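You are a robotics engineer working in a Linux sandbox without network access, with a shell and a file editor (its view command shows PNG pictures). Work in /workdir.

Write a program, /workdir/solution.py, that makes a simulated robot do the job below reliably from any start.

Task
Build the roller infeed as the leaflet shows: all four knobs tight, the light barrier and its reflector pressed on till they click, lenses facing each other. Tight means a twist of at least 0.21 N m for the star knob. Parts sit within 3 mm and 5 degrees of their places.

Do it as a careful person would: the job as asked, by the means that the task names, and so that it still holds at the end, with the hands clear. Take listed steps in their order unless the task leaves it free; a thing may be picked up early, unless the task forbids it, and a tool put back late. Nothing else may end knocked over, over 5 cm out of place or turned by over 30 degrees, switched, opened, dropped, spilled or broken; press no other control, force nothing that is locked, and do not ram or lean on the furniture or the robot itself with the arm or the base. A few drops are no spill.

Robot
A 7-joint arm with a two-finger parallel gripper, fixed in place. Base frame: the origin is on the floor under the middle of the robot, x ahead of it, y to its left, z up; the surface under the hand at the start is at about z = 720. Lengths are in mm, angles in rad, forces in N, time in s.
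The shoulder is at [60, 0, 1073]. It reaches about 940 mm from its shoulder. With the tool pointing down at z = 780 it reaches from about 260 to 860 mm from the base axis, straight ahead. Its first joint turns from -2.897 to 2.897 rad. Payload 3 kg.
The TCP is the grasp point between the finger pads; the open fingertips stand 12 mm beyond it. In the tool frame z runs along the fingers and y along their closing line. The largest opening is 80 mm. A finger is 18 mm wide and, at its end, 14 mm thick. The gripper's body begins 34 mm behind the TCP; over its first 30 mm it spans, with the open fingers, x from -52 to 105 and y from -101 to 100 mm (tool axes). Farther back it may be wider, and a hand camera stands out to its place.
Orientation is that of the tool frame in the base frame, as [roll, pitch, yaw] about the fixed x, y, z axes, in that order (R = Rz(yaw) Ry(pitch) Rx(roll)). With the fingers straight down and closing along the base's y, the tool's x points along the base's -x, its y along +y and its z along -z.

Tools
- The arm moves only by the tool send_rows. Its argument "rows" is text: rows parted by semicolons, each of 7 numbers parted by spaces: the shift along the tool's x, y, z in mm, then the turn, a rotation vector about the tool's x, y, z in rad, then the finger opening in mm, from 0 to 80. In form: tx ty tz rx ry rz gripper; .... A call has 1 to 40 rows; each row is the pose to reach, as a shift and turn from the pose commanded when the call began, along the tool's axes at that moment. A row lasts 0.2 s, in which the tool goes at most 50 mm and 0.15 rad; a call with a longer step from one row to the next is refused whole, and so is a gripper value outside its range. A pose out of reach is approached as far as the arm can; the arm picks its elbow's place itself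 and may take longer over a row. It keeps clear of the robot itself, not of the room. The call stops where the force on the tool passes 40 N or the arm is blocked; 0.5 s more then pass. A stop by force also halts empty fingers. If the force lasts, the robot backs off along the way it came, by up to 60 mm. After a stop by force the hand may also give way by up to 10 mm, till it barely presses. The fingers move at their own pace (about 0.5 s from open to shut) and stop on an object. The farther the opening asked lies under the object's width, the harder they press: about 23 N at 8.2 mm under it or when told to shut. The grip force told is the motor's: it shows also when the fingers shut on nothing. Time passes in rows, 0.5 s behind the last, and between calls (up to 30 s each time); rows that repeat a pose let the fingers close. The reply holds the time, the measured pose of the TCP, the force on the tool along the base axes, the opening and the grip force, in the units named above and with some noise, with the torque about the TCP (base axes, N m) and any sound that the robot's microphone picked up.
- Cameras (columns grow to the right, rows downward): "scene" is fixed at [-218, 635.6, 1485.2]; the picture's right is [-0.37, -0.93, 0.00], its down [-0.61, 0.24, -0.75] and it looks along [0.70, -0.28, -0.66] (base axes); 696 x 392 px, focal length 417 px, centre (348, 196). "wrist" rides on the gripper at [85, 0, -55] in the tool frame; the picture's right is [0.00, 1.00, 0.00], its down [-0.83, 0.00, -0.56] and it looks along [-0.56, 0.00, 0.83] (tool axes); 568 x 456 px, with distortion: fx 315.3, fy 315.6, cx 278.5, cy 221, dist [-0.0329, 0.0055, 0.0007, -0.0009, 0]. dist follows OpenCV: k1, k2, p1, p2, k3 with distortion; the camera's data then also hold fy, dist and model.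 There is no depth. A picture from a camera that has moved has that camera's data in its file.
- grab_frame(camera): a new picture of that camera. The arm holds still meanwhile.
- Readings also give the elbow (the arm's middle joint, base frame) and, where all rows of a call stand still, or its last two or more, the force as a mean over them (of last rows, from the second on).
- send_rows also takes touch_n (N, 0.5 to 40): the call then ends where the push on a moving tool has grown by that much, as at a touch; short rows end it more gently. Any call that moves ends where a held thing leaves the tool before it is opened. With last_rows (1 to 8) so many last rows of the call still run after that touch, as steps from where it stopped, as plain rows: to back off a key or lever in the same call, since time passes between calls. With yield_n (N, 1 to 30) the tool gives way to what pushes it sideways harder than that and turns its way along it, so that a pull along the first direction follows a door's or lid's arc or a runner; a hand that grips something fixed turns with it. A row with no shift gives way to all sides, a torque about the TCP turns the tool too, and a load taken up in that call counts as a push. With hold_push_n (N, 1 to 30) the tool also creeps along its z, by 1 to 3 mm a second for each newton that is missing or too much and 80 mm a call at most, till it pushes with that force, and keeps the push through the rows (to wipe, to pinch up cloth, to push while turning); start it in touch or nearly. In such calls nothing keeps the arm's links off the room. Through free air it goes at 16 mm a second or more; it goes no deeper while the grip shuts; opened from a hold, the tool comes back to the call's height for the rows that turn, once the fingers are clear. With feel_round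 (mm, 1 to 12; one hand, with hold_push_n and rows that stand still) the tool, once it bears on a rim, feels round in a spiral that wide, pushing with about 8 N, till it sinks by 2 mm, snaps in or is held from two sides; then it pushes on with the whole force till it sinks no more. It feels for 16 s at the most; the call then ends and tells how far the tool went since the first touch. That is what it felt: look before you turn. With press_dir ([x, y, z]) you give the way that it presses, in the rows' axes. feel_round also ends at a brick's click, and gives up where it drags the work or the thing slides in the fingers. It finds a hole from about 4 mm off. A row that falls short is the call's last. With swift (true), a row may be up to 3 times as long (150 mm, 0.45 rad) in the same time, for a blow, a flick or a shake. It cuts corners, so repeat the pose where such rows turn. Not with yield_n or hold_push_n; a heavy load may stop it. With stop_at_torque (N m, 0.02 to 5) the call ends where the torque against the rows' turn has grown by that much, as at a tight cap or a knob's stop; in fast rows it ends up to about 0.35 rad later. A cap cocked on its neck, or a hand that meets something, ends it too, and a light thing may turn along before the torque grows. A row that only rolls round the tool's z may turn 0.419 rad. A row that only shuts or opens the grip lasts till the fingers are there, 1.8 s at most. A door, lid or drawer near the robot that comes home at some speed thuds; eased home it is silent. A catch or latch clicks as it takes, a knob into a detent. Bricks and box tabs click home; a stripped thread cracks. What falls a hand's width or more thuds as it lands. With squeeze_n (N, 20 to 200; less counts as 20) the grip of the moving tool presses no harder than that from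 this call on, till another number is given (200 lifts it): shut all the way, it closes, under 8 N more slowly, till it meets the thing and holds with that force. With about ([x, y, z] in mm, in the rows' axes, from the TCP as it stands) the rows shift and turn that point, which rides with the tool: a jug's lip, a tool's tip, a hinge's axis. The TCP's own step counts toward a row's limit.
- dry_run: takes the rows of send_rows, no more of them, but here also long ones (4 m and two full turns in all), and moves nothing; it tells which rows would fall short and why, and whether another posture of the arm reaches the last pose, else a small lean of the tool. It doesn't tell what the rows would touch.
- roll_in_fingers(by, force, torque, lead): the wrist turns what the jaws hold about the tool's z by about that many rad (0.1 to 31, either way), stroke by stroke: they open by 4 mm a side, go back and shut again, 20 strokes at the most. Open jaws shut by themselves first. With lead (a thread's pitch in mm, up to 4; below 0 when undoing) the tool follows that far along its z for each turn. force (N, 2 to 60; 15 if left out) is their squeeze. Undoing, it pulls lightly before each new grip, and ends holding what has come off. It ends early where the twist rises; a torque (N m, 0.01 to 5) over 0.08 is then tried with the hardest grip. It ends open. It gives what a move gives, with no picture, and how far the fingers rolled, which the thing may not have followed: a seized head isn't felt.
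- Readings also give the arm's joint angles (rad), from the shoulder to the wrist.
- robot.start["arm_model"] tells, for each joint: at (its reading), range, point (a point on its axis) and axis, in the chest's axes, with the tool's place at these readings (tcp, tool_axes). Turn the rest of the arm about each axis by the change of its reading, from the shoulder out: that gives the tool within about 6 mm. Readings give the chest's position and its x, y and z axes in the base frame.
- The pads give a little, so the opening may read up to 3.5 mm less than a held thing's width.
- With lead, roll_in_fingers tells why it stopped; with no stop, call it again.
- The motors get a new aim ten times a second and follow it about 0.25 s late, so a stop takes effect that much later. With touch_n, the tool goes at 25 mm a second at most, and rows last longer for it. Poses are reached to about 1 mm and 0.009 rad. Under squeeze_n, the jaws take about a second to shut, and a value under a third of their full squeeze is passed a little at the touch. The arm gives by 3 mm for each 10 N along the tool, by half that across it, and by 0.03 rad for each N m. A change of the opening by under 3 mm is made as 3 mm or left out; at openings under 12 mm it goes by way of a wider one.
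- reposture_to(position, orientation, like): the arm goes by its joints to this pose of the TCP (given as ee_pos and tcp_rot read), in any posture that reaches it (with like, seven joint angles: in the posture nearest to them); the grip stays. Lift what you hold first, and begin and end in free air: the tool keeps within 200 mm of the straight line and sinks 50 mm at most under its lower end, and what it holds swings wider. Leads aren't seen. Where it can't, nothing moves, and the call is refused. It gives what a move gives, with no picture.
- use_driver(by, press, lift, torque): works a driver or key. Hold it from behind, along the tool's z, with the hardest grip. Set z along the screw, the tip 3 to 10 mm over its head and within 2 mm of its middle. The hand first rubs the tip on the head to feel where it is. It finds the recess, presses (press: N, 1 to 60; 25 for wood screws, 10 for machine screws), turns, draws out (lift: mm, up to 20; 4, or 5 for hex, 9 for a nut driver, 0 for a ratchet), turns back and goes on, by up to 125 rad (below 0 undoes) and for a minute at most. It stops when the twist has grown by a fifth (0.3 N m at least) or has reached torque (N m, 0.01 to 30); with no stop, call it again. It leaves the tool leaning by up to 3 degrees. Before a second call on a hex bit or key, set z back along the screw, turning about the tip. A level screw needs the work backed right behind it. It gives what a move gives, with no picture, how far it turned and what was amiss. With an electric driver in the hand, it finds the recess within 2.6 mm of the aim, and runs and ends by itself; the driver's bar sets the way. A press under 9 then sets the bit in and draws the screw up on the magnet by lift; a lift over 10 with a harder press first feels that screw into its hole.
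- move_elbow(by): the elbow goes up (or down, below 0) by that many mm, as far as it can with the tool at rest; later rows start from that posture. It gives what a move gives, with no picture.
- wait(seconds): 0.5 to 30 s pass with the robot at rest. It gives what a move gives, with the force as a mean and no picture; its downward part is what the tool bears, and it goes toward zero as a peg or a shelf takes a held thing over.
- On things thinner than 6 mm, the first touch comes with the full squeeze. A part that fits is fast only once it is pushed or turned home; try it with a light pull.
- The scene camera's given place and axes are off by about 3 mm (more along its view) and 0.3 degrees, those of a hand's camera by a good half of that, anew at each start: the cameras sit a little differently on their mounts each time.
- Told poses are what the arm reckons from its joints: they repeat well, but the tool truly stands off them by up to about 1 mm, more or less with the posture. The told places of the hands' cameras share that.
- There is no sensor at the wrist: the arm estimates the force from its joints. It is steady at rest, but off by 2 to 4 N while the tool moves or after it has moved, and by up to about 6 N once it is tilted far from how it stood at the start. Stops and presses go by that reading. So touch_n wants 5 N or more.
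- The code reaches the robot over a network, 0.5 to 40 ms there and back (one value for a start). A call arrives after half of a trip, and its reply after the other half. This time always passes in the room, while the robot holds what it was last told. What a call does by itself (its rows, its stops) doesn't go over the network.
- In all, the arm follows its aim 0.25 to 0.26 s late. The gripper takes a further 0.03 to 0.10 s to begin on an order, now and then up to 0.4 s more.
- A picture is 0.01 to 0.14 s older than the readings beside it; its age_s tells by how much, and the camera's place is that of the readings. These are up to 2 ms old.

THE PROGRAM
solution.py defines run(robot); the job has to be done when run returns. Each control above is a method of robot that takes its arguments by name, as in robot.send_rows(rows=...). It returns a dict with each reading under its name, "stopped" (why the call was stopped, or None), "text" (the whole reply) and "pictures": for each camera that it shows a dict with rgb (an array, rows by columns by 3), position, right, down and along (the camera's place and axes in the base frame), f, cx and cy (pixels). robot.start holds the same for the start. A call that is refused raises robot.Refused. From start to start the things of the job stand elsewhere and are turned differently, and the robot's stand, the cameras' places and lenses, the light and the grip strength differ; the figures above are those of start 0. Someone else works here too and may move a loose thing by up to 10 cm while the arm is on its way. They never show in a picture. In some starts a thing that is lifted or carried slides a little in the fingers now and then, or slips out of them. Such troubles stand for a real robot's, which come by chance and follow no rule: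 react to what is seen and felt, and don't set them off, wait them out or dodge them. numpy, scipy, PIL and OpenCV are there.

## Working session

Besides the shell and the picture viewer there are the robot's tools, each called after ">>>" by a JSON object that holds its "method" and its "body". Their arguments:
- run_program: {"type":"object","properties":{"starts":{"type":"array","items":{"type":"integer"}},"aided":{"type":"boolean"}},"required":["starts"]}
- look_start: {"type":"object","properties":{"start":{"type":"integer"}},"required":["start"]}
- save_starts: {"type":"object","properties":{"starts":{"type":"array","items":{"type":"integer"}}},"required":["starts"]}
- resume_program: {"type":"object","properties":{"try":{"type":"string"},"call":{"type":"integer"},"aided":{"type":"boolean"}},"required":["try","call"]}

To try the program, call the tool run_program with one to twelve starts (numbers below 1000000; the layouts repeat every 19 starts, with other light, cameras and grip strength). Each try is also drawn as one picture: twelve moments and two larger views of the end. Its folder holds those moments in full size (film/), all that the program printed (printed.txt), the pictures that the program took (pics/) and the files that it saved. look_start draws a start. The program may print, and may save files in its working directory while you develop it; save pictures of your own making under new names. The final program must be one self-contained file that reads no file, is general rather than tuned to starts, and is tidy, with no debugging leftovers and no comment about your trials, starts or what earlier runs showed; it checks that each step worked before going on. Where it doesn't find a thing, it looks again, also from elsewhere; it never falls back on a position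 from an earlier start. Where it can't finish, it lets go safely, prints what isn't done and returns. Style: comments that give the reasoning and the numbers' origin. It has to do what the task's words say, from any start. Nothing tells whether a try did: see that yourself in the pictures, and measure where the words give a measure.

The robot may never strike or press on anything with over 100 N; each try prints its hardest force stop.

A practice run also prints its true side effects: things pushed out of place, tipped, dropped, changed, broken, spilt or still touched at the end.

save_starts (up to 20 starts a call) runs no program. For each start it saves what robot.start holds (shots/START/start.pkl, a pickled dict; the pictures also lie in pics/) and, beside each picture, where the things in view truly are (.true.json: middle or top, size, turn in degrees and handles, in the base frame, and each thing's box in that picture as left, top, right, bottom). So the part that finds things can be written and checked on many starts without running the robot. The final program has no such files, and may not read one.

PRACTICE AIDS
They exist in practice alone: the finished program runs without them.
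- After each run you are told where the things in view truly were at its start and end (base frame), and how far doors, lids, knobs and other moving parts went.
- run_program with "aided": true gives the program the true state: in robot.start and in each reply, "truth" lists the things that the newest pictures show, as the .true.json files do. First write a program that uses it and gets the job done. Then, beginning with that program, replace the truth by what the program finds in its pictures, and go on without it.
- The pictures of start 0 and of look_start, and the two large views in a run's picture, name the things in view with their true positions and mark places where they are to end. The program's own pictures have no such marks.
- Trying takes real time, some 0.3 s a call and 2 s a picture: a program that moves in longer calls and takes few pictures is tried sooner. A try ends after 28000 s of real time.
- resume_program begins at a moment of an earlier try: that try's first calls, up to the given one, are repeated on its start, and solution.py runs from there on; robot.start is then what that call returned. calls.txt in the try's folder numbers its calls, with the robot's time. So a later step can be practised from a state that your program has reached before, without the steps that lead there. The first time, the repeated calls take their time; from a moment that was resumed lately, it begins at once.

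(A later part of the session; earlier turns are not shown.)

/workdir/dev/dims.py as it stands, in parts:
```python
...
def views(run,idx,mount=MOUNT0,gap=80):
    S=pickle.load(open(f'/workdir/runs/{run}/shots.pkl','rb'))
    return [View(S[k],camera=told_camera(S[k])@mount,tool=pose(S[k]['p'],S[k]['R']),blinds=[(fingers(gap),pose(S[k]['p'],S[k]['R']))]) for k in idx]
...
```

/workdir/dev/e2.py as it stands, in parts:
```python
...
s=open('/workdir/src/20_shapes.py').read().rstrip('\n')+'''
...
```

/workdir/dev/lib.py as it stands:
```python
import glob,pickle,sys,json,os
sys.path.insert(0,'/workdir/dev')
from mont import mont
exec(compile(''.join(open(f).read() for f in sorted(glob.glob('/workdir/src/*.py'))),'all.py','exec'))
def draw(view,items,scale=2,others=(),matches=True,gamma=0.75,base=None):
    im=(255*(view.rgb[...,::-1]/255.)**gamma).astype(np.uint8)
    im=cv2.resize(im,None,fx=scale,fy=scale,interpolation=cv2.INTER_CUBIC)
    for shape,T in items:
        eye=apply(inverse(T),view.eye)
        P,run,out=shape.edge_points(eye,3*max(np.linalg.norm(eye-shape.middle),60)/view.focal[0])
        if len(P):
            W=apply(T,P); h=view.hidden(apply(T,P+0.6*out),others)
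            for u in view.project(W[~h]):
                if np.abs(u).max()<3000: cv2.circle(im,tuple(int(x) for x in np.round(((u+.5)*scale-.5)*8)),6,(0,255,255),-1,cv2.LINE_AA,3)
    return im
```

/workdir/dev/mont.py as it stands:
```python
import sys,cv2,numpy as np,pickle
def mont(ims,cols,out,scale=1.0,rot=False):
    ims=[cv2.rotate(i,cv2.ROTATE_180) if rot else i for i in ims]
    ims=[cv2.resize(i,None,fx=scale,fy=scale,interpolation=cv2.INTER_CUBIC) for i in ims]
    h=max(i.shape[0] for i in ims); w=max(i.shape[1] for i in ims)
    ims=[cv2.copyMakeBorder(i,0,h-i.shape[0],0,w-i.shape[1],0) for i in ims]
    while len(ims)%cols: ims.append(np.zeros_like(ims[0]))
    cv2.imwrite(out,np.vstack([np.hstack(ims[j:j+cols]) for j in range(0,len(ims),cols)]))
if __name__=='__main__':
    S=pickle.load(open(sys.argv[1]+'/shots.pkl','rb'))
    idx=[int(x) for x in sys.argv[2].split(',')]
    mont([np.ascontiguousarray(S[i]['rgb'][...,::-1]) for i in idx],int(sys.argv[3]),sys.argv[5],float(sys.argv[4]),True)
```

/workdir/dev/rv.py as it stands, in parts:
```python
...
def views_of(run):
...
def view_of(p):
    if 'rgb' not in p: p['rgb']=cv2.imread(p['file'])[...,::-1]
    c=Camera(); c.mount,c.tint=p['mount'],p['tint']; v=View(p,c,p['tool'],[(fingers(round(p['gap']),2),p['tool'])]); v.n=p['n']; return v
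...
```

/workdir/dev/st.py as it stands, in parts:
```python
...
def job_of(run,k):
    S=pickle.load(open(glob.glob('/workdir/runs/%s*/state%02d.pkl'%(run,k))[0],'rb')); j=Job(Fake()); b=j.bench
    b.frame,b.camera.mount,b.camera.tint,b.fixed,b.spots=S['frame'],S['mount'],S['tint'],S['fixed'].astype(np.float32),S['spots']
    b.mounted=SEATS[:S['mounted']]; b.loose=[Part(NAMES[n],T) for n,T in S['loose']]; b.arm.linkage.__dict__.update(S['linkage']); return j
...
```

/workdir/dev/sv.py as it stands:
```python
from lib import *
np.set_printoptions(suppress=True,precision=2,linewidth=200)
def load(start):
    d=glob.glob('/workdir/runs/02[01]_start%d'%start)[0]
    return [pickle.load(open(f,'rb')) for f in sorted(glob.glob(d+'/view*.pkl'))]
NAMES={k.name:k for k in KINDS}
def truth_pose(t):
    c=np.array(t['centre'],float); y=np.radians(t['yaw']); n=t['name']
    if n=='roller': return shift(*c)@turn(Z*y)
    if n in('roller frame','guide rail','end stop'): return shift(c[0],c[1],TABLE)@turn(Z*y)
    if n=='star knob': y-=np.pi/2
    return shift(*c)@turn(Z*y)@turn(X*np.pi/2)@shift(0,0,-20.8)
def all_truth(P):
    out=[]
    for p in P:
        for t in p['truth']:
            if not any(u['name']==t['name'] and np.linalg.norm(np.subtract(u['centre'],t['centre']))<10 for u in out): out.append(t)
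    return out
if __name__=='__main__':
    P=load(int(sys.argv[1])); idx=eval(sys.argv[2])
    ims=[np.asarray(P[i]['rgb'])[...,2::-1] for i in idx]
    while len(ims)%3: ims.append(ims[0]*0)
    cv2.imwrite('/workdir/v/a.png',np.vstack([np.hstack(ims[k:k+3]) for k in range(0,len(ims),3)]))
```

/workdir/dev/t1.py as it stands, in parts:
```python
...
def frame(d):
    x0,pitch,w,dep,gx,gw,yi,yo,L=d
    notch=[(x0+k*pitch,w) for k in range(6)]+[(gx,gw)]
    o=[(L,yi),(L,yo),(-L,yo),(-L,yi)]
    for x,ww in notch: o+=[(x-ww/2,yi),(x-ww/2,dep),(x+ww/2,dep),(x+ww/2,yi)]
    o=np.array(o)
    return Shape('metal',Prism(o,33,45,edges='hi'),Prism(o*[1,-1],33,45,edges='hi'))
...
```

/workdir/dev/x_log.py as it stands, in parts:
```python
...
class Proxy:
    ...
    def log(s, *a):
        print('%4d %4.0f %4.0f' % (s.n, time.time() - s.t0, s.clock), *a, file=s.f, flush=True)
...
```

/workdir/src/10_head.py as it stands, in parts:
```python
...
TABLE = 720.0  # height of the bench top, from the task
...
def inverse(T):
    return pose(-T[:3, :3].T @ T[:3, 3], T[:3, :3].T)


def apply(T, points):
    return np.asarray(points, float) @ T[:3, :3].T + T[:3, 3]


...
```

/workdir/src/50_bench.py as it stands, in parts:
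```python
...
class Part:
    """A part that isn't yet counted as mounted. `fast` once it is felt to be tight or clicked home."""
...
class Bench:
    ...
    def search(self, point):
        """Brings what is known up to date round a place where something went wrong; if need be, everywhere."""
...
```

```bash
cd /workdir && cat src/45_plan.py; cat rv.py; cat dev/x_log.py dev/x_drop.py dev/st.py dev/rs.sh dev/lg.sh dev/mk.sh
```

```text
# ---------------------------------------------------------------------------
# Planning: where the hand has room, how to hold a part, and where to set it down for a new hold.
# ---------------------------------------------------------------------------

class Relief:
    """The heights of the fixed things and of some (shape, pose), and the room that they leave."""

    def __init__(self, fixed, things, linkage, margin):
        self.linkage, self.margin, self.tight = linkage, margin, fixed.copy()
        for shape, T in things:
            points = apply(T, shape.skin(1.4))
            np.maximum.at(self.tight, cells(points), points[:, 2] - TABLE)
        self.roomy, self.wide = grown(self.tight, margin), grown(self.tight, LINK_RADIUS)

    @staticmethod
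    def room(heights, points):
        return (points[:, 2] - TABLE - heights[cells(points)]).min(initial=np.inf)

    def body_room(self, tool):
        """The room under the hand beyond the margin. Its rounded edges give it 3 mm more than BODY."""
        return self.room(self.roomy, apply(tool, BODY.skin(10))) + 3 - self.margin

    def finger_room(self, tool, gap, margin):
        return self.room(self.tight, apply(tool, fingers(round(gap), margin).skin(3)))

    def standoff(self, tool, gap):
        """How far back along its z the hand must be to go straight up or down past all things."""
        for by in HOVER + np.arange(0, 80, 10):
            back = tool @ shift(z=-by)
            if self.finger_room(back, gap, 5) > 0 and self.body_room(back) > 0:
                return by
        return HOVER

    def handiest(self, spots, point):
        """The spots in order: near the point, with nothing high round them, and at an easy reach."""
        stretch = (np.abs(np.linalg.norm(spots - SHOULDER[:2], axis=1) - 520) - 100).clip(0)
        return spots[np.argsort(np.linalg.norm(spots - point[:2], axis=1) + 2 * self.wide[cells(spots)] + 4 * stretch)]

    def admits(self, tool):
        """Whether the arm reaches this pose, with room for all but the fingers."""
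        joints = self.linkage.posture(tool) if self.body_room(tool) > 0 else None
        return joints is not None and self.room(self.wide, self.linkage.wrist(joints)) > LINK_RADIUS

    def way(self, start, goal, gap, load):
        """Poses from start to goal, raised over what lies between. `load` is held: points in the tool's axes.

        They keep low, since a part that falls from higher up bounces and rolls farther.
        """
        hand, poses = np.vstack([BODY.skin(10), fingers(round(gap), 2).skin(6)]), sweep(start, goal, 10, 0.06)
        need = np.array([max(15 - self.room(self.roomy, apply(T, hand)), 6 - self.room(self.roomy, apply(T, load)), 0)
                         for T in poses])
        apart = np.abs(np.subtract.outer(*[np.arange(len(poses))] * 2))
        lift = (need - 8 * (apart - 3).clip(0)).max(1)  # ramps, level for 3 steps since rows cut corners
        return [start, *(shift(z=up) @ T for up, T in zip(lift, poses)), goal]


# The tool's pose in the part's axes: as it comes to take the part, and once the jaws are shut.
Hold = collections.namedtuple("Hold", "coming pose width cost firm")
# One carry: the openings to take the part and to let it go, its pose then, and whether that is its seat.
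Move = collections.namedtuple("Move", "hold take goal leave seated")
# How much wider than the part the jaws open, and the margin asked for round the fingers then.
# The last is for the rollers, whose gaps are barely wider than a finger.
SLACKS = ((16, 2), (10, 0), (6, -3))
MARGINS = (8, 4, 0)  # round the hand's body; the narrow ones serve only where nothing else does
MOST_LEAN = 1.1  # beyond it the hand's plug comes down on the bench


@functools.cache
def holds_of(kind):
    """Every pinch, from both sides, at every 15 degrees about its closing line, and at every depth."""
    holds = []
    for pinch, side, step, slant in itertools.product(kind.pinches, (1, -1), range(24), kind.slants):
        y, z = side * pinch.across, X if abs(pinch.across[2]) > 0.9 else -Z
        T, leaned = pose(pinch.point, np.c_[np.cross(y, z), y, z]), turn(Y * step * HALF / 12)
        holds += [Hold(*(U @ leaned @ shift(z=-short) for U in (T @ turn(X * slant), T)),
                       pinch.width, pinch.cost + short / 8, pinch.firm) for short in pinch.shorts]
    return holds


def carried(kind, hold):
    """Points on a held part in the tool's axes, also where it would come to if it slid and tipped on the pads."""
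    held, tip = apply(inverse(hold.pose), kind.shape.skin(6)), 0.25 if hold.firm else 0.6
    return np.vstack([held, *(apply(turn(Y * angle) @ shift(z=8), held) for angle in (tip, -tip))])


@functools.cache
def clears_part(kind, index):
    """Whether the open hand keeps off the part that it is to hold."""
    hold = holds_of(kind)[index]
    points = apply(inverse(hold.pose), kind.shape.skin(6))
    return min(BODY.distance(points).min() - 3, fingers(round(hold.width) + 5).distance(points).min()) > 0


def awkwardness(tools, widths, most_lean):
    """A cost for each pose of the tool; infinite where it leans too far or the bench is in the way.

    Slanted fingers may start nearer to the bench, as the lower one rises while it shuts.
    """
    up, height = tools[:, 2, :3], tools[:, 2, 3] - TABLE
    lean, slant = np.arccos(-up[:, 2].clip(-1, 1)), np.abs(up[:, 1])
    tips = height + 12.5 * up[:, 2] - 9 * np.abs(up[:, 0]) - (widths / 2 + 15) * slant
    body = height + (up @ BODY.corners.T).min(1)
    fine = (lean < most_lean) & (slant < 0.5) & (tips > 2.4 - 8 * slant) & (body > 6)
    return np.where(fine, 1.5 * lean + 3 * slant, np.inf)


def twists(tools):
    """About how far the last joint stands from mid-range at each pose of the tool."""
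    out = tools[:, :2, 3] - SHOULDER[:2]
    return wrap(np.arctan2(tools[:, 1, 1], tools[:, 0, 1]) - np.arctan2(out[:, 1], out[:, 0]) - QUARTER - MID_HEADING)


class Planner:
    """Finds the next carry that brings one part nearer to its seat."""

    def __init__(self, kind, relief, spots, seat, blocked):
        self.kind, self.relief, self.spots, self.blocked = kind, relief, spots, blocked
        self.seats = [seat @ twin for twin in kind.twins]

    def opening(self, tool, width):
        """The widest opening with which the hand can come to this pose round a part, or None."""
        if any((np.abs(six_of(inverse(U) @ tool)) < (15, 15, 15, 0.15, 0.15, 0.15)).all() for U in self.blocked):
            return None
        back = tool @ shift(z=-HOVER)
        for slack, margin in SLACKS:
            gap = min(width + slack, 80)
            if min(self.relief.finger_room(U, gap, margin) for U in (tool, back)) > 0.5:
                return gap if self.relief.admits(tool) and self.relief.admits(back) else None
        return None

    def options(self, T, goals, seating, held):
        """(hold, opening, goal) for the holds that can take the part at T, the cheapest first."""
        holds = [held] if held else holds_of(self.kind)
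        comings, poses, widths, costs, _ = map(np.array, zip(*holds))
        most_lean = self.kind.lean if seating else MOST_LEAN
        costs = costs / 2 + [awkwardness(goal @ poses, widths, most_lean) for goal in goals]
        if not held:
            costs += awkwardness(T @ comings, widths, MOST_LEAN) + 0.05 * np.abs(twists(T @ comings))
        if seating:
            costs += [0.1 * np.abs(twists(goal @ poses) - twists(T @ poses)) for goal in goals]

        @functools.cache
        def take(index):
            gap = self.opening(T @ comings[index], holds[index].width)
            return gap if gap and clears_part(self.kind, index) else None

        for flat in np.argsort(costs, axis=None, kind="stable")[:np.isfinite(costs).sum()]:
            k, index = divmod(flat, len(holds))
            if held or take(index):
                yield holds[index], None if held else take(index), goals[k]

    def stopovers(self, T, rest, hold):
        """Poses on free spots in which the part rests that way: the handiest and least turned first."""
        yaw = bearing((T @ hold.pose)[:3, 1]) - bearing((rest @ hold.pose)[:3, 1])
        near = self.relief.handiest(self.spots, T[:3, 3])[:40]
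        for spot, swing in itertools.product(near, sorted(np.radians(np.arange(-150, 181, 30)), key=abs)):
            U = shift(*spot) @ turn(Z * (yaw + swing)) @ rest
            if not self.relief.roomy[cells(apply(U, self.kind.shape.skin(6)))].any():
                yield U

    def plan(self, T, stops, held=None):
        """The first carry of a way to the seat with so many stopovers, or None. The hand may have a hold already."""
        if stops == 0:
            for hold, take, goal in self.options(T, self.seats, True, held):
                if leave := self.opening(goal @ hold.pose, hold.width):
                    return Move(hold, take, goal, leave, True)
            return None
        rests = {tuple((rest.pose @ twin)[2].round(2)): shift(z=TABLE) @ rest.pose @ twin
                 for rest in self.kind.rests if rest.stops < stops for twin in self.kind.twins}
        for hold, take, rest in itertools.islice(self.options(T, list(rests.values()), False, held), 8):
            free = ((U, self.opening(U @ hold.pose, hold.width)) for U in self.stopovers(T, rest, hold))
            for goal, leave in itertools.islice(((U, gap) for U, gap in free if gap), 24):
                if self.plan(goal, stops - 1):
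                    return Move(hold, take, goal, leave, False)
        return None




# ---- development wrapper ----
import pickle, time, traceback
np.set_printoptions(suppress=True, precision=2, linewidth=220)
RESUME = None
UNTIL = None
class Proxy:
    def __init__(s, robot):
        s.r, s.n, s.f, s.t0, s.start, s.Refused, s.truth, s.metas = robot, 0, open('log.txt', 'w'), time.time(), robot.start, robot.Refused, None, []
        s.clock = 0; s.spent = collections.Counter()
    def log(s, *a):
        print('%4d %4.0f %4.0f' % (s.n, time.time() - s.t0, s.clock), *a, file=s.f, flush=True)
    def __getattr__(s, name):
        def call(**k):
            t = time.time(); o = getattr(s.r, name)(**k); s.spent[name] += time.time() - t; s.n += 1; s.last = o; s.clock = o.get('clock', s.clock)
            if o.get('truth'): s.truth = o['truth']
            if name != 'grab_frame':
                extra = o['text'].split(']]')[-1].replace('\n', ' ')[:170]
                rows = k.pop('rows', '')
                s.log('  .', name[:4], rows.count(';') + 1, {a: b for a, b in k.items() if a not in ('press_dir', 'like', 'position', 'orientation')} or '', o['ee_pos'], 'F', o['force'], 'Tz', o['ft_torque'][2], 'gap', o['finger_gap'], 'q3 %.2f' % o['joint angles'][2], extra)
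            return o
        return call
def short(x):
    if isinstance(x, np.ndarray) and x.shape == (4, 4): return str(np.r_[x[:3, 3], turn_of(x)])
    if isinstance(x, Move): return 'Move(hold %s w%.0f take %s leave %s goal %s lean %.0f %s)' % (short(x.hold.pose), x.hold.width, x.take, x.leave, short(x.goal), np.degrees(angle_between((x.goal @ x.hold.pose)[:3, 2], -Z)), 'SEAT' if x.seated else 'stop')
    if isinstance(x, Part): return '%s@%s' % (x.kind.name, x.middle.round(1))
    if isinstance(x, Seat): return 'seat%d' % [s is x for s in SEATS].index(True)
    if isinstance(x, Fit): return 'Fit(%.2f/%d)' % x[1:]
    if isinstance(x, (tuple, list)): return '[' + ' '.join(map(short, x[:4])) + ']'
    if isinstance(x, (float, np.floating)): return '%.2f' % x
    if isinstance(x, View): return 'v%d' % x.n
    return '' if callable(x) else str(x)[:60]
plain_run, plain_look = run, Bench.look
def run(robot):
    P = Proxy(robot); G = globals(); fits = []; jobs = []
    def look(self):
        v = plain_look(self); v.n = P.n; v.truth = P.last.get('truth')
        p = {k: x for k, x in P.last['pictures']['wrist'].items() if k != 'rgb'}; j = jobs[0]
        with open('views.pkl', 'ab') as f:
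            pickle.dump(dict(p, n=P.n, tool=self.arm.tool, gap=self.arm.gap, truth=v.truth, mount=self.camera.mount, tint=self.camera.tint, frame=self.frame, mounted=len(self.mounted),
                loose=[(q.kind.name, q.pose) for q in self.loose], held=j.part and ([q is j.part for q in self.loose].index(True), j.hold.pose)), f)
        return v
    Bench.look = look
    def true_of(part):
        ts = [t for t in P.truth or [] if t['name'] == part.kind.name]
        if not ts: return ''
        t = min(ts, key=lambda t: np.linalg.norm(t['centre'] - part.middle))
        return 'truth off %s yaw %s tilt %s' % ((part.middle - t['centre']).round(1), t['yaw'], t['tilt'])
    plain_agreement = agreement
    def agree(*a, **k):
        f = plain_agreement(*a, **k); fits.append(f); return f
    G['agreement'] = agree
    def spy(cls, name, after=None):
        plain = getattr(cls, name)
        def wrapped(self, *a, **k):
            n0 = len(fits); before = self.hold.pose if name == 'see_hold' else a[0].pose if name in ('confirm', 'read_marks') else None
            try: r = plain(self, *a, **k)
            except Exception as e:
                P.log(name, short(a), 'RAISED', repr(e), short(fits[n0:][-4:])); raise
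            P.log(name, short(a), '->', short(r), (short(fits[n0:][:1] + fits[n0:][-1:]) + 'x%d' % (len(fits) - n0)) if len(fits) > n0 else '', after(self, a, r, before) if after else ''); del fits[:]
            return r
        setattr(cls, name, wrapped)
    spy(Bench, 'confirm', lambda s, a, r, b: 'moved %s %s' % (six_of(inverse(b) @ a[0].pose), true_of(a[0])))
    spy(Bench, 'read_marks', lambda s, a, r, b: 'turned %s' % turn_of(inverse(b) @ a[0].pose))
    spy(Bench, 'frame_in', lambda s, a, r, b: 'd %s' % (six_of(inverse(s.frame) @ r) * [1, 1, 1, 1e3, 1e3, 1e3]))
    spy(Bench, 'find_missing', lambda s, a, r, b: 'missing %s; last %s' % ([k.name for k in KINDS if s.missing(k)], [(short(p), p.pose[2, :3].round(2), true_of(p)) for p in s.loose[-1:]]))
    spy(Bench, 'search'); spy(Bench, 'review', lambda s, a, r, b: len(s.loose)); spy(Bench, 'explore', lambda s, a, r, b: six_of(s.camera.mount))
    spy(Job, 'see_hold', lambda s, a, r, b: 'slid %s %s' % (six_of(inverse(s.hold.pose) @ b), true_of(s.part)))
    spy(Bench, 'travel', lambda s, a, r, b: 'err %s' % (six_of(inverse(s.arm.aim) @ s.arm.tool) * [1, 1, 1, 1e3, 1e3, 1e3]))
    spy(Job, 'plan'); spy(Job, 'lower', lambda s, a, r, b: 'off %s' % six_of(inverse(a[0]) @ s.arm.tool @ inverse(s.hold.pose)))
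    spy(Job, 'feel_in'); spy(Job, 'lift'); spy(Job, 'start_thread'); spy(Job, 'free_turn', lambda s, a, r, b: len(r))
    spy(Job, 'see_star', lambda s, a, r, b: 'yaw %.0f %s' % (np.degrees(bearing(a[0].pose[:3, 0])) % 72, true_of(a[0])))
    plain_fill, plain_init = Job.fill, Job.__init__
    def init(self, r):
        plain_init(self, r); jobs.append(self)
    Job.__init__ = init
    def fill(self, seat):
        b = self.bench; P.log('=== FILL', short(seat), seat.kind.name)
        pickle.dump(dict(n=P.n, frame=b.frame, mount=b.camera.mount, tint=b.camera.tint, fixed=b.fixed.astype(np.float16), spots=b.spots, mounted=len(b.mounted), loose=[(p.kind.name, p.pose) for p in b.loose], opening=b.arm.opening, aim=b.arm.aim, camera=b.arm.camera, linkage=b.arm.linkage.__dict__), open('state%02d.pkl' % len(b.mounted), 'wb'))
        plain_fill(self, seat)
    Job.fill = fill
    if RESUME:
        S = pickle.load(open(RESUME, 'rb')); P.n = S['n']
        class A(Arm):
            def __init__(a, r):
                a.robot, a.linkage = r, Linkage.__new__(Linkage); a.linkage.__dict__.update(S['linkage']); a.camera = S['camera']
                a.do(r.send_rows, rows='0 0 0 0 0 0 %s' % S['opening']); a.opening = S['opening']
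        G['Arm'] = A
        def build(self):
            b = self.bench; b.frame, b.camera.mount, b.camera.tint, b.fixed, b.spots = S['frame'], S['mount'], S['tint'], S['fixed'].astype(np.float32), S['spots']
            b.mounted = SEATS[:S['mounted']]; b.loose = [Part({k.name: k for k in KINDS}[n], T) for n, T in S['loose']]
            if 'experiment' in G: return experiment(self, P)
            for seat in SEATS[S['mounted']:UNTIL]: self.fill(seat)
        Job.build = build
    try: plain_run(P)
    except Exception: print(traceback.format_exc()[-900:])
    print('calls', P.n, 'real %.0f' % (time.time() - P.t0), 'sim %.0f' % P.clock, {k[:4]: round(v) for k, v in P.spent.items()})


# ---- development: let go of parts at random, to exercise the recovery ----
DROP = {'roller': 0.3, 'end stop': 0.6, 'guide rail': 0.5, 'star knob': 0.2, 'reflector': 0.25, 'light barrier': 0.25}
plain_travel, plain_follow, DS = Bench.travel, Arm.follow, dict(at=None, rng=None, done=collections.Counter())
def travel_(self, goal, part=None, hold=None):
    if DS['rng'] is None: DS['rng'] = np.random.default_rng(int(abs(self.frame[0, 3]) * 1e4) if self.frame is not None else 0) if self.frame is not None and self.mounted is not None and self.loose else None
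    k = len(self.mounted)
    if part is not None and DS['rng'].random() < DROP[part.kind.name] and not DS['done'][k]:
        DS['at'] = DS['rng'].random(); DS['done'][k] += 1; DS['part'] = part
    try: plain_travel(self, goal, part, hold)
    finally: DS['at'] = None
def follow_(self, poses, **o):
    if DS['at'] is None: return plain_follow(self, poses, **o)
    k = max(int(DS['at'] * (len(poses) - 2)), 1); DS['at'] = None; g = self.gap
    if k > 30: plain_follow(self, poses[:k - 10]); poses = poses[k - 10:]; k = 10
    rows = ";".join(" ".join(f"{n:.4f}" for n in (*six_of(inverse(self.aim) @ T), 0 if i < k else min(g + 20, 80))) for i, T in enumerate(poses[:k + 3]))
    self.do(self.robot.send_rows, rows=rows); self.robot.log('DROPPED', DS['part'].kind.name, self.tool[:3, 3].round())
    plain_follow(self, [shift(z=z) @ self.aim for z in (0, 0, 0)]) if False else None
    self.opening = min(g + 20, 80); self.gap = 0.0
    raise Setback('dropped for the test')
Bench.travel, Arm.follow = travel_, follow_
from rv import *
START=pickle.load(open('/workdir/shots/0/start.pkl','rb'))
class Fake: start=START
def job_of(run,k):
    S=pickle.load(open(glob.glob('/workdir/runs/%s*/state%02d.pkl'%(run,k))[0],'rb')); j=Job(Fake()); b=j.bench
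    b.frame,b.camera.mount,b.camera.tint,b.fixed,b.spots=S['frame'],S['mount'],S['tint'],S['fixed'].astype(np.float32),S['spots']
    b.mounted=SEATS[:S['mounted']]; b.loose=[Part(NAMES[n],T) for n,T in S['loose']]; b.arm.linkage.__dict__.update(S['linkage']); return j
def show(b,H=None,top=150):
    B=b.facing(); j,i=np.meshgrid(np.arange(650),np.arange(400)); c=cells(apply(B,np.dstack([j*2-650,420-i*2,0*i])))
    H=(Relief(b.fixed,b.things(),None,8).tight if H is None else H)[c]; im=cv2.applyColorMap((H.clip(0,top)*255/top).astype(np.uint8),cv2.COLORMAP_TURBO); im[H<1]=0
    return im
#!/bin/bash
# rs.sh [RUN STATE UNTIL] [extra files]: build for resuming; no args = whole runs
cd /workdir
if [ -z "$1" ]; then sed -i "s|^RESUME = .*|RESUME = None|; s|^UNTIL = .*|UNTIL = None|" dev/x_log.py
else sed -i "s|^RESUME = .*|RESUME = '/workdir/runs/$1/state$2.pkl'|; s|^UNTIL = .*|UNTIL = $3|" dev/x_log.py; fi
shift; shift; shift; dev/mk.sh dev/x_log.py "$@"
#!/bin/bash
# lg.sh RUN from to [grep -v pattern]
f=$(ls -d /workdir/runs/$1*)/log.txt
awk -v a=${2:-0} -v b=${3:-99999} '$1>=a && $1<=b' $f | grep -Ev "${4:-  \. |travel| plan }" | sed -e 's/Fit//g' -e 's/  */ /g' -e 's/-0\. /0 /g' -e 's/ 0\. / 0 /g' -e 's/; the commanded pose now.*//' -e 's/star knob/knob/g' -e 's/-> None//' -e 's/the force on the tool changed by as much as was asked/touch/' | cut -d' ' -f2,5- | cut -c1-${W:-190}
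#!/bin/bash
cd /workdir; cat src/*.py "$@" > solution.py; python -m py_compile solution.py && wc -l solution.pycat: rv.py: No such file or directory
```

```bash
cd /workdir && cat dev/rv.py; ls dev runs | head -200; nproc; free -g
```

```text
from sv import *
import time
def views_of(run):
    d=glob.glob('/workdir/runs/%s*'%run)[0]; out={}
    with open(d+'/views.pkl','rb') as f:
        while True:
            try: p=pickle.load(f)
            except EOFError: break
            p['dir']=d; out[p['n']]=p
    for p,f in zip(list(out.values())[::-1],sorted(glob.glob(d+'/pics/*_wrist.png'),key=lambda f:-int(os.path.basename(f).split('_')[0]))): p['file']=f
    return out
def view_of(p):
    if 'rgb' not in p: p['rgb']=cv2.imread(p['file'])[...,::-1]
    c=Camera(); c.mount,c.tint=p['mount'],p['tint']; v=View(p,c,p['tool'],[(fingers(round(p['gap']),2),p['tool'])]); v.n=p['n']; return v
def things_of(p):
    L=[(NAMES[n].shape,T) for n,T in p['loose']]
    if p['held']: L[p['held'][0]]=(L[p['held'][0]][0],p['tool']@inverse(p['held'][1]))
    return [(FRAME,p['frame'])]+[(s.kind.shape,p['frame']@s.pose) for s in SEATS[:p['mounted']]]+L
if __name__=='__main__':
    A=views_of(sys.argv[1]); ims=[]; sc=float(sys.argv[3]) if len(sys.argv)>3 else 1.5
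    for n in eval(sys.argv[2]):
        n=min(k for k in A if k>=n); v=view_of(A[n]); th=things_of(A[n]); im=draw(v,th if len(sys.argv)<5 else [],sc,th); cv2.putText(im,str(n),(5,20),0,0.7,(0,0,255),2); ims.append(im)
    mont(ims,min(len(ims),int(2000/(568*sc))),'/workdir/v/a.png')
dev:
dims.py
e1.py
e2.py
e3.py
e4.py
e5.py
e50.py
e51.py
e52.py
ed.py
explib.py
geo.py
h0.py
k1.py
lg.sh
lib.py
m1.py
m2.py
m3.py
m4.py
m5.py
m6.py
m7.py
m8.py
m9.py
mf.py
mk.sh
mont.py
rp.py
rs.sh
rv.py
slips.py
st.py
sv.py
t1.py
t10.py
t11.py
t12.py
t13.py
t14.py
t15.py
t16.py
t17.py
t18.py
t19.py
t2.py
t20.py
t21.py
t22.py
t23.py
t24.py
t25.py
t26.py
t27.py
t28.py
t29.py
t3.py
t30.py
t31.py
t32.py
t33.py
t34.py
t35.py
t36.py
t4.py
t40.py
t41.py
t42.py
t43.py
t44.py
t45.py
t46.py
t5.py
t6.py
t7.py
t8.py
t9.py
vv.py
x_drop.py
x_log.py
x_survey.py

runs:
002_start14
003_start0
004_start0
005_start0
006_start0
006_start1
006_start10
006_start8
007_start0
008_start0
009_start0
010_start0
011_start0
012_start0
013_start19
014_start19
015_start19
016_start19
017_start19
018_start19
019_start19
020_start20
020_start21
020_start22
020_start23
020_start24
020_start25
020_start26
021_start27
021_start28
021_start29
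021_start30
021_start31
021_start32
021_start33
021_start34
021_start35
021_start36
021_start37
021_start38
022_start39
022_start40
023_start41
023_start42
023_start43
023_start44
023_start45
023_start46
023_start47
023_start48
023_start49
024_start50
024_start51
024_start52
024_start53
024_start54
024_start55
024_start56
024_start57
025_start19
026_start19
027_start19
028_start0
028_start1
028_start2
028_start3
029_start10
029_start11
029_start4
029_start5
029_start6
029_start7
029_start8
029_start9
030_start0
030_start12
030_start13
030_start14
030_start15
030_start16
030_start17
030_start18
031_start0
031_start12
031_start13
031_start14
031_start96
031_start97
031_start98
031_start99
032_start13
033_start13
034_start97
035_start97
036_start100
036_start101
036_start102
036_start103
036_start104
036_start105
036_start106
036_start107
2
               total        used        free      shared  buff/cache   available
Mem:               3           0           3           0           0           3
Swap:              0           0           0
```

```bash
cd /workdir/dev && cat sv.py | head -60; python rv.py 036_start106 "[425,426,427,448,449,450]" 1.15 raw
```

```text
from lib import *
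np.set_printoptions(suppress=True,precision=2,linewidth=200)
def load(start):
    d=glob.glob('/workdir/runs/02[01]_start%d'%start)[0]
    return [pickle.load(open(f,'rb')) for f in sorted(glob.glob(d+'/view*.pkl'))]
NAMES={k.name:k for k in KINDS}
def truth_pose(t):
    c=np.array(t['centre'],float); y=np.radians(t['yaw']); n=t['name']
    if n=='roller': return shift(*c)@turn(Z*y)
    if n in('roller frame','guide rail','end stop'): return shift(c[0],c[1],TABLE)@turn(Z*y)
    if n=='star knob': y-=np.pi/2
    return shift(*c)@turn(Z*y)@turn(X*np.pi/2)@shift(0,0,-20.8)
def all_truth(P):
    out=[]
    for p in P:
        for t in p['truth']:
            if not any(u['name']==t['name'] and np.linalg.norm(np.subtract(u['centre'],t['centre']))<10 for u in out): out.append(t)
    return out
if __name__=='__main__':
    P=load(int(sys.argv[1])); idx=eval(sys.argv[2])
    ims=[np.asarray(P[i]['rgb'])[...,2::-1] for i in idx]
    while len(ims)%3: ims.append(ims[0]*0)
    cv2.imwrite('/workdir/v/a.png',np.vstack([np.hstack(ims[k:k+3]) for k in range(0,len(ims),3)]))
```

View /workdir/v/a.png

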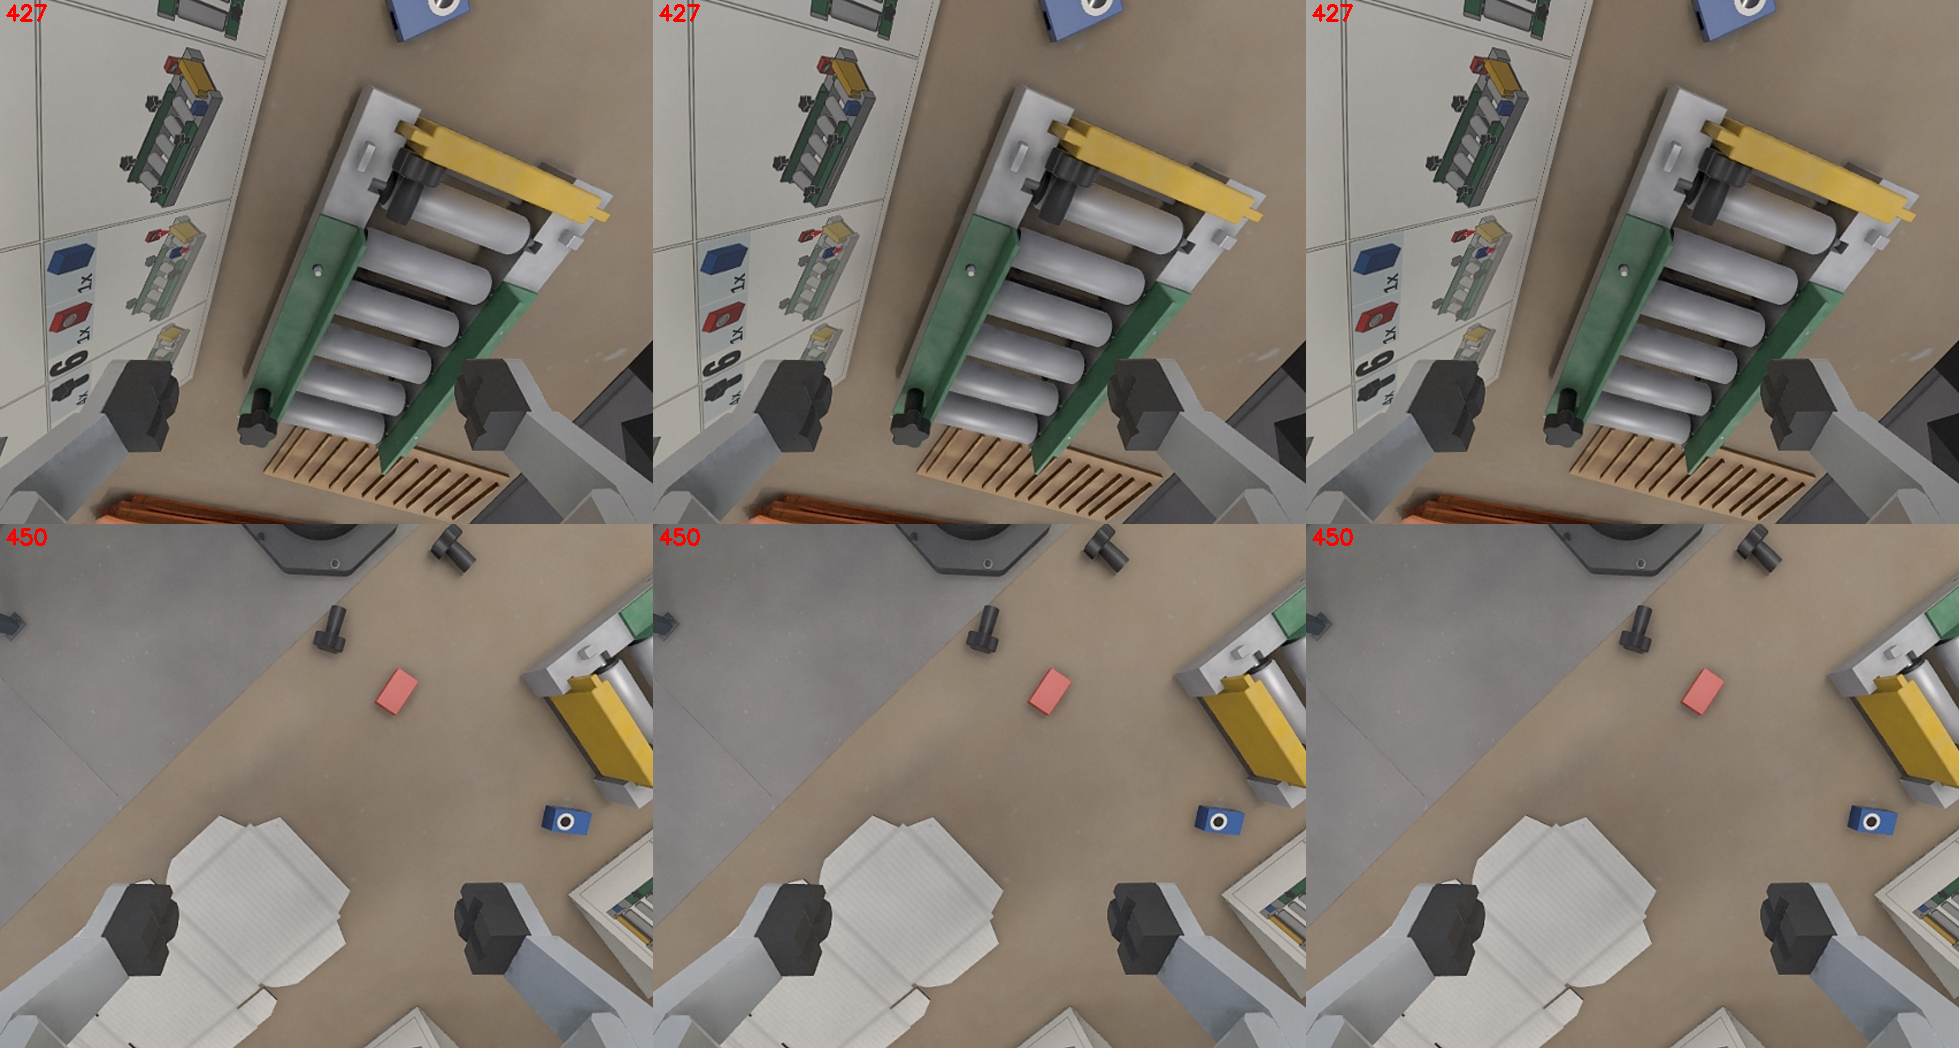

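```bash
cd /workdir && cat dev/lib.py | head -50; grep -h "find_missing" runs/036_start106/log.txt | cut -c1-260 | head -30
```

```text
import glob,pickle,sys,json,os
sys.path.insert(0,'/workdir/dev')
from mont import mont
exec(compile(''.join(open(f).read() for f in sorted(glob.glob('/workdir/src/*.py'))),'all.py','exec'))
def draw(view,items,scale=2,others=(),matches=True,gamma=0.75,base=None):
    im=(255*(view.rgb[...,::-1]/255.)**gamma).astype(np.uint8)
    im=cv2.resize(im,None,fx=scale,fy=scale,interpolation=cv2.INTER_CUBIC)
    for shape,T in items:
        eye=apply(inverse(T),view.eye)
        P,run,out=shape.edge_points(eye,3*max(np.linalg.norm(eye-shape.middle),60)/view.focal[0])
        if len(P):
            W=apply(T,P); h=view.hidden(apply(T,P+0.6*out),others)
            for u in view.project(W[~h]):
                if np.abs(u).max()<3000: cv2.circle(im,tuple(int(x) for x in np.round(((u+.5)*scale-.5)*8)),6,(0,255,255),-1,cv2.LINE_AA,3)
    return im
  52  160   63 find_missing [[v3 v7 v11 v15] [[554.72 371.35 720.     0.     0.    -0.85] [1150 720 72]]] -> True [Fit(0.89/457) Fit(0.57/180)]x62 missing []; last [('light barrier@[744.2 313.7 729.7]', array([ 0.,  1., -0.]), 'truth off [-0.8  0.7 -0.3] yaw -
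  87  227  145 find_missing [[v82 v84 v87] [[402.5 520.8 720.    0.    0.    0. ] [480 480 72]]] -> True [Fit(0.92/328) Fit(0.93/327)]x2 missing []; last [('roller@[360.1 533.  741. ]', array([-0., -0.,  1.]), 'truth off [-0.9 -0.  -6. ] yaw 11.0 tilt 0')]
 101  255  182 find_missing [[v96 v98 v101] [[360.12 533.   720.     0.     0.     0.  ] [480 480 72]]] -> True  missing []; last [('roller@[360.2 532.9 746.5]', array([-0.01,  0.01,  1.  ]), 'truth off [-0.8 -0.1 -0.5] yaw 11.0 tilt 0')]
 156  323  284 find_missing [[v151 v153 v156] [[387.3 491.8 720.    0.    0.    0. ] [480 480 72]]] -> True [Fit(0.88/350) Fit(0.45/329)]x2 missing []; last [('roller@[333.8 498.4 741. ]', array([ 0., -0.,  1.]), 'truth off [-1.2 -0.6  0. ] yaw 36.0 tilt 5')]
 224  421  405 find_missing [[v220 v222 v224] [[644.7 315.4 720.    0.    0.    0. ] [480 480 72]]] -> True [Fit(0.88/502) Fit(0.26/569)]x5 missing []; last [('end stop@[657.  293.8 752.4]', array([ 0., -0.,  1.]), 'truth off [ 0.   0.8 -0.6] yaw 133.0 tilt 0'
 278  504  501 find_missing [[v274 v276 v278] [[436.7 348.6 720.    0.    0.    0. ] [480 480 72]]] -> True [Fit(0.84/916) Fit(0.24/971)]x6 missing []; last [('guide rail@[396.4 300.1 734. ]', array([0., 0., 1.]), 'truth off [-0.6  0.1 -0. ] yaw 138.0 tilt 0')
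 427  756  843 find_missing [[v422 v424 v427] [[631.  448.8 720.    0.    0.    0. ] [480 480 72]]] -> False [Fit(0.14/90) Fit(0.47/40)]x24 missing ['star knob']; last [('light barrier@[744.4 313.8 729.8]', array([0., 1., 0.]), 'truth off [-0.6  0.8 -0.2] yaw 
 427  768  843 find_missing [[v422 v424 v427] [[631.  448.8 720.    0.    0.    0. ] [420 420 120]]] -> False [Fit(0.19/47) Fit(0.24/37)]x48 missing ['star knob']; last [('light barrier@[744.4 313.8 729.8]', array([0., 1., 0.]), 'truth off [-0.6  0.8 -0.2] yaw
 450  812  880 find_missing [[v430 v432 v434 v437] [[554.58 371.95 720.     0.     0.    -0.84] [1150 720 72]]] -> False [Fit(0.21/85) Fit(0.08/13)]x24 missing ['star knob']; last [('light barrier@[744.4 313.8 729.8]', array([0., 1., 0.]), 'truth off [-0.6  0.
 457  830  903 find_missing [[v452 v455 v457] [[550.4  421.77 720.     0.     0.     0.  ] [480 480 72]]] -> False [Fit(0.11/37) Fit(0.38/16)]x24 missing ['star knob']; last [('light barrier@[743.6 313.3 729.8]', array([ 0.,  1., -0.]), 'truth off [-1.4  0.3 -
 457  847  903 find_missing [[v452 v455 v457] [[550.4  421.77 720.     0.     0.     0.  ] [420 420 120]]] -> False [Fit(0.17/46) Fit(0.20/91)]x48 missing ['star knob']; last [('light barrier@[743.6 313.3 729.8]', array([ 0.,  1., -0.]), 'truth off [-1.4  0.3 
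 662 1219 1406 find_missing [[v657 v659 v662] [[513.66 346.62 720.     0.     0.     0.  ] [480 480 72]]] -> False [Fit(0.09/46) Fit(0.03/37)]x24 missing ['star knob']; last [('light barrier@[745.  313.1 729.8]', array([ 0.,  1., -0.]), 'truth off [-0.   0.1 -
 662 1227 1406 find_missing [[v657 v659 v662] [[513.66 346.62 720.     0.     0.     0.  ] [420 420 120]]] -> False [Fit(0.23/40) Fit(0.27/30)]x48 missing ['star knob']; last [('light barrier@[745.  313.1 729.8]', array([ 0.,  1., -0.]), 'truth off [-0.   0.1 
 685 1251 1441 find_missing [[v665 v667 v669 v672] [[554.09 371.58 720.     0.     0.    -0.84] [1150 720 72]]] -> False [Fit(0.24/85) Fit(0.05/44)]x24 missing ['star knob']; last [('light barrier@[744.3 313.8 729.8]', array([ 0.,  1., -0.]), 'truth off [-0.7 
 692 1265 1462 find_missing [[v687 v690 v692] [[549.97 421.41 720.     0.     0.     0.  ] [480 480 72]]] -> False [Fit(0.08/38) Fit(0.10/71)]x24 missing ['star knob']; last [('light barrier@[744.4 313.4 729.8]', array([ 0.,  1., -0.]), 'truth off [-0.6  0.4 -
 692 1273 1462 find_missing [[v687 v690 v692] [[549.97 421.41 720.     0.     0.     0.  ] [420 420 120]]] -> False [Fit(0.22/51) Fit(0.13/38)]x44 missing ['star knob']; last [('light barrier@[744.4 313.4 729.8]', array([ 0.,  1., -0.]), 'truth off [-0.6  0.4 
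 699 1288 1486 find_missing [[v695 v697 v699] [[513.12 346.26 720.     0.     0.     0.  ] [480 480 72]]] -> False [Fit(0.14/44) Fit(0.09/47)]x24 missing ['star knob']; last [('light barrier@[745.2 313.1 729.8]', array([ 0.,  1., -0.]), 'truth off [ 0.2  0.1 -
 699 1302 1486 find_missing [[v695 v697 v699] [[513.12 346.26 720.     0.     0.     0.  ] [420 420 120]]] -> False [Fit(0.17/46) Fit(0.12/166)]x48 missing ['star knob']; last [('light barrier@[745.2 313.1 729.8]', array([ 0.,  1., -0.]), 'truth off [ 0.2  0.1
 720 1344 1519 find_missing [[v701 v703 v705 v707] [[554.14 371.55 720.     0.     0.    -0.84] [1150 720 72]]] -> False [Fit(0.14/84) Fit(0.24/67)]x24 missing ['star knob']; last [('light barrier@[744.4 313.6 729.8]', array([ 0.,  1., -0.]), 'truth off [-0.6 
 727 1362 1541 find_missing [[v722 v724 v727] [[550.02 421.38 720.     0.     0.     0.  ] [480 480 72]]] -> False [Fit(0.09/35) Fit(0.14/14)]x24 missing ['star knob']; last [('light barrier@[744.3 313.4 729.8]', array([ 0.,  1., -0.]), 'truth off [-0.7  0.4 -
 727 1375 1541 find_missing [[v722 v724 v727] [[550.02 421.38 720.     0.     0.     0.  ] [420 420 120]]] -> False [Fit(0.35/43) Fit(0.23/61)]x36 missing ['star knob']; last [('light barrier@[744.3 313.4 729.8]', array([ 0.,  1., -0.]), 'truth off [-0.7  0.4 
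 736 1395 1568 find_missing [[v731 v733 v736] [[513.38 346.5  720.     0.     0.     0.  ] [480 480 72]]] -> False [Fit(0.20/41) Fit(0.00/45)]x24 missing ['star knob']; last [('light barrier@[744.8 313.3 729.8]', array([ 0.,  1., -0.]), 'truth off [-0.2  0.3 -
 736 1412 1568 find_missing [[v731 v733 v736] [[513.38 346.5  720.     0.     0.     0.  ] [420 420 120]]] -> False [Fit(0.25/44) Fit(0.00/10)]x37 missing ['star knob']; last [('light barrier@[744.8 313.3 729.8]', array([ 0.,  1., -0.]), 'truth off [-0.2  0.3 
 759 1447 1605 find_missing [[v739 v741 v743 v746] [[554.15 371.62 720.     0.     0.    -0.84] [1150 720 72]]] -> False [Fit(0.22/91) Fit(0.19/31)]x24 missing ['star knob']; last [('light barrier@[744.4 314.1 729.8]', array([ 0.,  1., -0.]), 'truth off [-0.6 
 766 1461 1626 find_missing [[v761 v764 v766] [[549.94 421.45 720.     0.     0.     0.  ] [480 480 72]]] -> False [Fit(0.12/33) Fit(0.35/17)]x24 missing ['star knob']; last [('light barrier@[744.7 313.4 729.8]', array([ 0.,  1., -0.]), 'truth off [-0.3  0.4 -
 766 1473 1626 find_missing [[v761 v764 v766] [[549.94 421.45 720.     0.     0.     0.  ] [420 420 120]]] -> False [Fit(0.20/41) Fit(0.08/48)]x43 missing ['star knob']; last [('light barrier@[744.7 313.4 729.8]', array([ 0.,  1., -0.]), 'truth off [-0.3  0.4 
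 773 1487 1651 find_missing [[v769 v771 v773] [[513.28 346.47 720.     0.     0.     0.  ] [480 480 72]]] -> False [Fit(0.21/39) Fit(0.00/38)]x24 missing ['star knob']; last [('light barrier@[744.9 313.  729.8]', array([ 0.,  1., -0.]), 'truth off [-0.1  0.  -
 773 1498 1651 find_missing [[v769 v771 v773] [[513.28 346.47 720.     0.     0.     0.  ] [420 420 120]]] -> False [Fit(0.26/39) Fit(0.39/23)]x48 missing ['star knob']; last [('light barrier@[744.9 313.  729.8]', array([ 0.,  1., -0.]), 'truth off [-0.1  0.  
 794 1529 1683 find_missing [[v775 v777 v779 v781] [[554.19 371.42 720.     0.     0.    -0.84] [1150 720 72]]] -> False [Fit(0.12/90) Fit(0.14/50)]x24 missing ['star knob']; last [('light barrier@[744.5 313.7 729.8]', array([ 0.,  1., -0.]), 'truth off [-0.5 
 801 1540 1705 find_missing [[v796 v798 v801] [[550.07 421.25 720.     0.     0.     0.  ] [480 480 72]]] -> False [Fit(0.10/31) Fit(0.24/17)]x24 missing ['star knob']; last [('light barrier@[744.5 313.4 729.8]', array([ 0.,  1., -0.]), 'truth off [-0.5  0.4 -
```

```bash
cd /workdir/dev && cat > sc.py <<'EOF'
# search cases from logged runs
from st import *
import re
def cases(run):
    d=glob.glob('/workdir/runs/%s*'%run)[0]; out=[]
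    for l in open(d+'/log.txt'):
        m=re.search(r'find_missing \[\[v(\d+) v(\d+) v(\d+)\] \[\[ *([-\d.]+) +([-\d.]+) .*\[480 480 72\]\]\] -> (\w+)',l)
        if m: out.append(([int(x) for x in m.groups()[:3]],np.array([float(m[4]),float(m[5]),TABLE]),m[6]=='True'))
    return out
def bench_of(run,A,ns):
    p=A[ns[-1]]; j=job_of(run,p['mounted']); b=j.bench
    b.frame=p['frame']; b.loose=[Part(NAMES[n],T) for n,T in p['loose']]
    for q,(n,T) in zip(b.loose,p['loose']): q.pose=T
    return b,[view_of(A[n]) for n in ns]
def truths(A,ns):
    out=[]
    for n in ns:
        for t in A[n]['truth'] or []:
            if not any(u['name']==t['name'] and np.linalg.norm(np.subtract(u['centre'],t['centre']))<6 for u in out): out.append(t)
    return out
def unknown(b,A,ns):
    known=[(s.kind.name,apply(b.frame@s.pose,s.kind.shape.middle)) for s in b.mounted]+[(p.kind.name,p.middle) for p in b.loose]
    return [t for t in truths(A,ns) if t['name'] in NAMES and not any(n==t['name'] and np.linalg.norm(c-t['centre'])<12 for n,c in known)]
if __name__=='__main__':
    R=[]
    for d in sorted(glob.glob('/workdir/runs/0[23]*')):
        run=os.path.basename(d)
        if not os.path.exists(d+'/views.pkl') or not os.path.exists(d+'/state00.pkl') or run<'028': continue
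        if not cases(run): continue
        A=views_of(run+'/..'*0); seen=[]
        for ns,pt,ok in cases(run):
            if ns[-1] not in A or not A[ns[-1]]['truth']: continue
            try: b,vs=bench_of(run,A,ns)
            except Exception as e: print(run,'skip',e); break
            for t in unknown(b,A,ns):
                loc=apply(inverse(b.frame),t['centre'])
                if np.abs(t['centre']-pt)[:2].max()>200: continue
                if sum(n==t['name'] and np.linalg.norm(c-t['centre'])<4 for n,c in seen)>=3: continue
                seen.append((t['name'],np.array(t['centre'],float)))
                on=abs(loc[0])<165 and abs(loc[1])<100
                R.append((run,ns,pt,t,on)); print(run,ns,t['name'],loc.round(),t['tilt'],'ON' if on else '',ok)
    pickle.dump(R,open('/workdir/dev/cases.pkl','wb'))
EOF
python sc.py 2>&1 | grep -E "ON|skip|Error" ; python -c "
import pickle;print(len(pickle.load(open('/workdir/dev/cases.pkl','rb'))))"
```

```text
036_start100 [84, 86, 88] roller [-72.   1.  48.] 11 ON False
036_start101 [186, 188, 191] guide rail [-31.  14.  66.] 0 ON True
036_start102 [205, 207, 210] roller [-62. -18.  58.] 126 ON False
036_start102 [235, 237, 240] roller [-62. -18.  58.] 126 ON False
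036_start102 [261, 263, 266] roller [-62. -18.  58.] 125 ON False
036_start103 [84, 86, 88] roller [-72.   0.  44.] 35 ON False
036_start104 [433, 435, 438] star knob [77. 39. 42.] 8 ON False
036_start104 [721, 723, 726] star knob [79. 19. 42.] 1 ON False
036_start105 [65, 67, 70] roller [67.  0. 15.] 62 ON True
036_start105 [152, 154, 157] roller [147. -27.  26.] 0 ON False
036_start105 [187, 189, 192] roller [116.   3.  37.] 154 ON False
036_start105 [216, 218, 220] roller [116.   3.  37.] 154 ON False
036_start105 [240, 242, 244] roller [116.   3.  37.] 154 ON False
036_start105 [390, 392, 395] roller [109.   1.  44.] 160 ON False
036_start105 [419, 421, 423] roller [109.   1.  44.] 160 ON False
036_start105 [426, 428, 430] roller [109.   1.  44.] 160 ON False
036_start105 [632, 634, 637] guide rail [-39. -74.  60.] 0 ON False
036_start105 [662, 665, 667] guide rail [-39. -75.  60.] 0 ON False
036_start105 [670, 672, 674] guide rail [-39. -75.  60.] 0 ON False
036_start106 [422, 424, 427] star knob [111.  48.  60.] 95 ON False
036_start106 [452, 455, 457] star knob [112.  47.  60.] 95 ON False
036_start106 [657, 659, 662] star knob [113.  47.  60.] 96 ON False
036_start107 [396, 398, 401] star knob [85.  8. 55.] 117 ON False
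036_start107 [426, 429, 431] star knob [85.  8. 55.] 117 ON False
036_start107 [594, 597, 599] star knob [85.  8. 55.] 118 ON False
93
```

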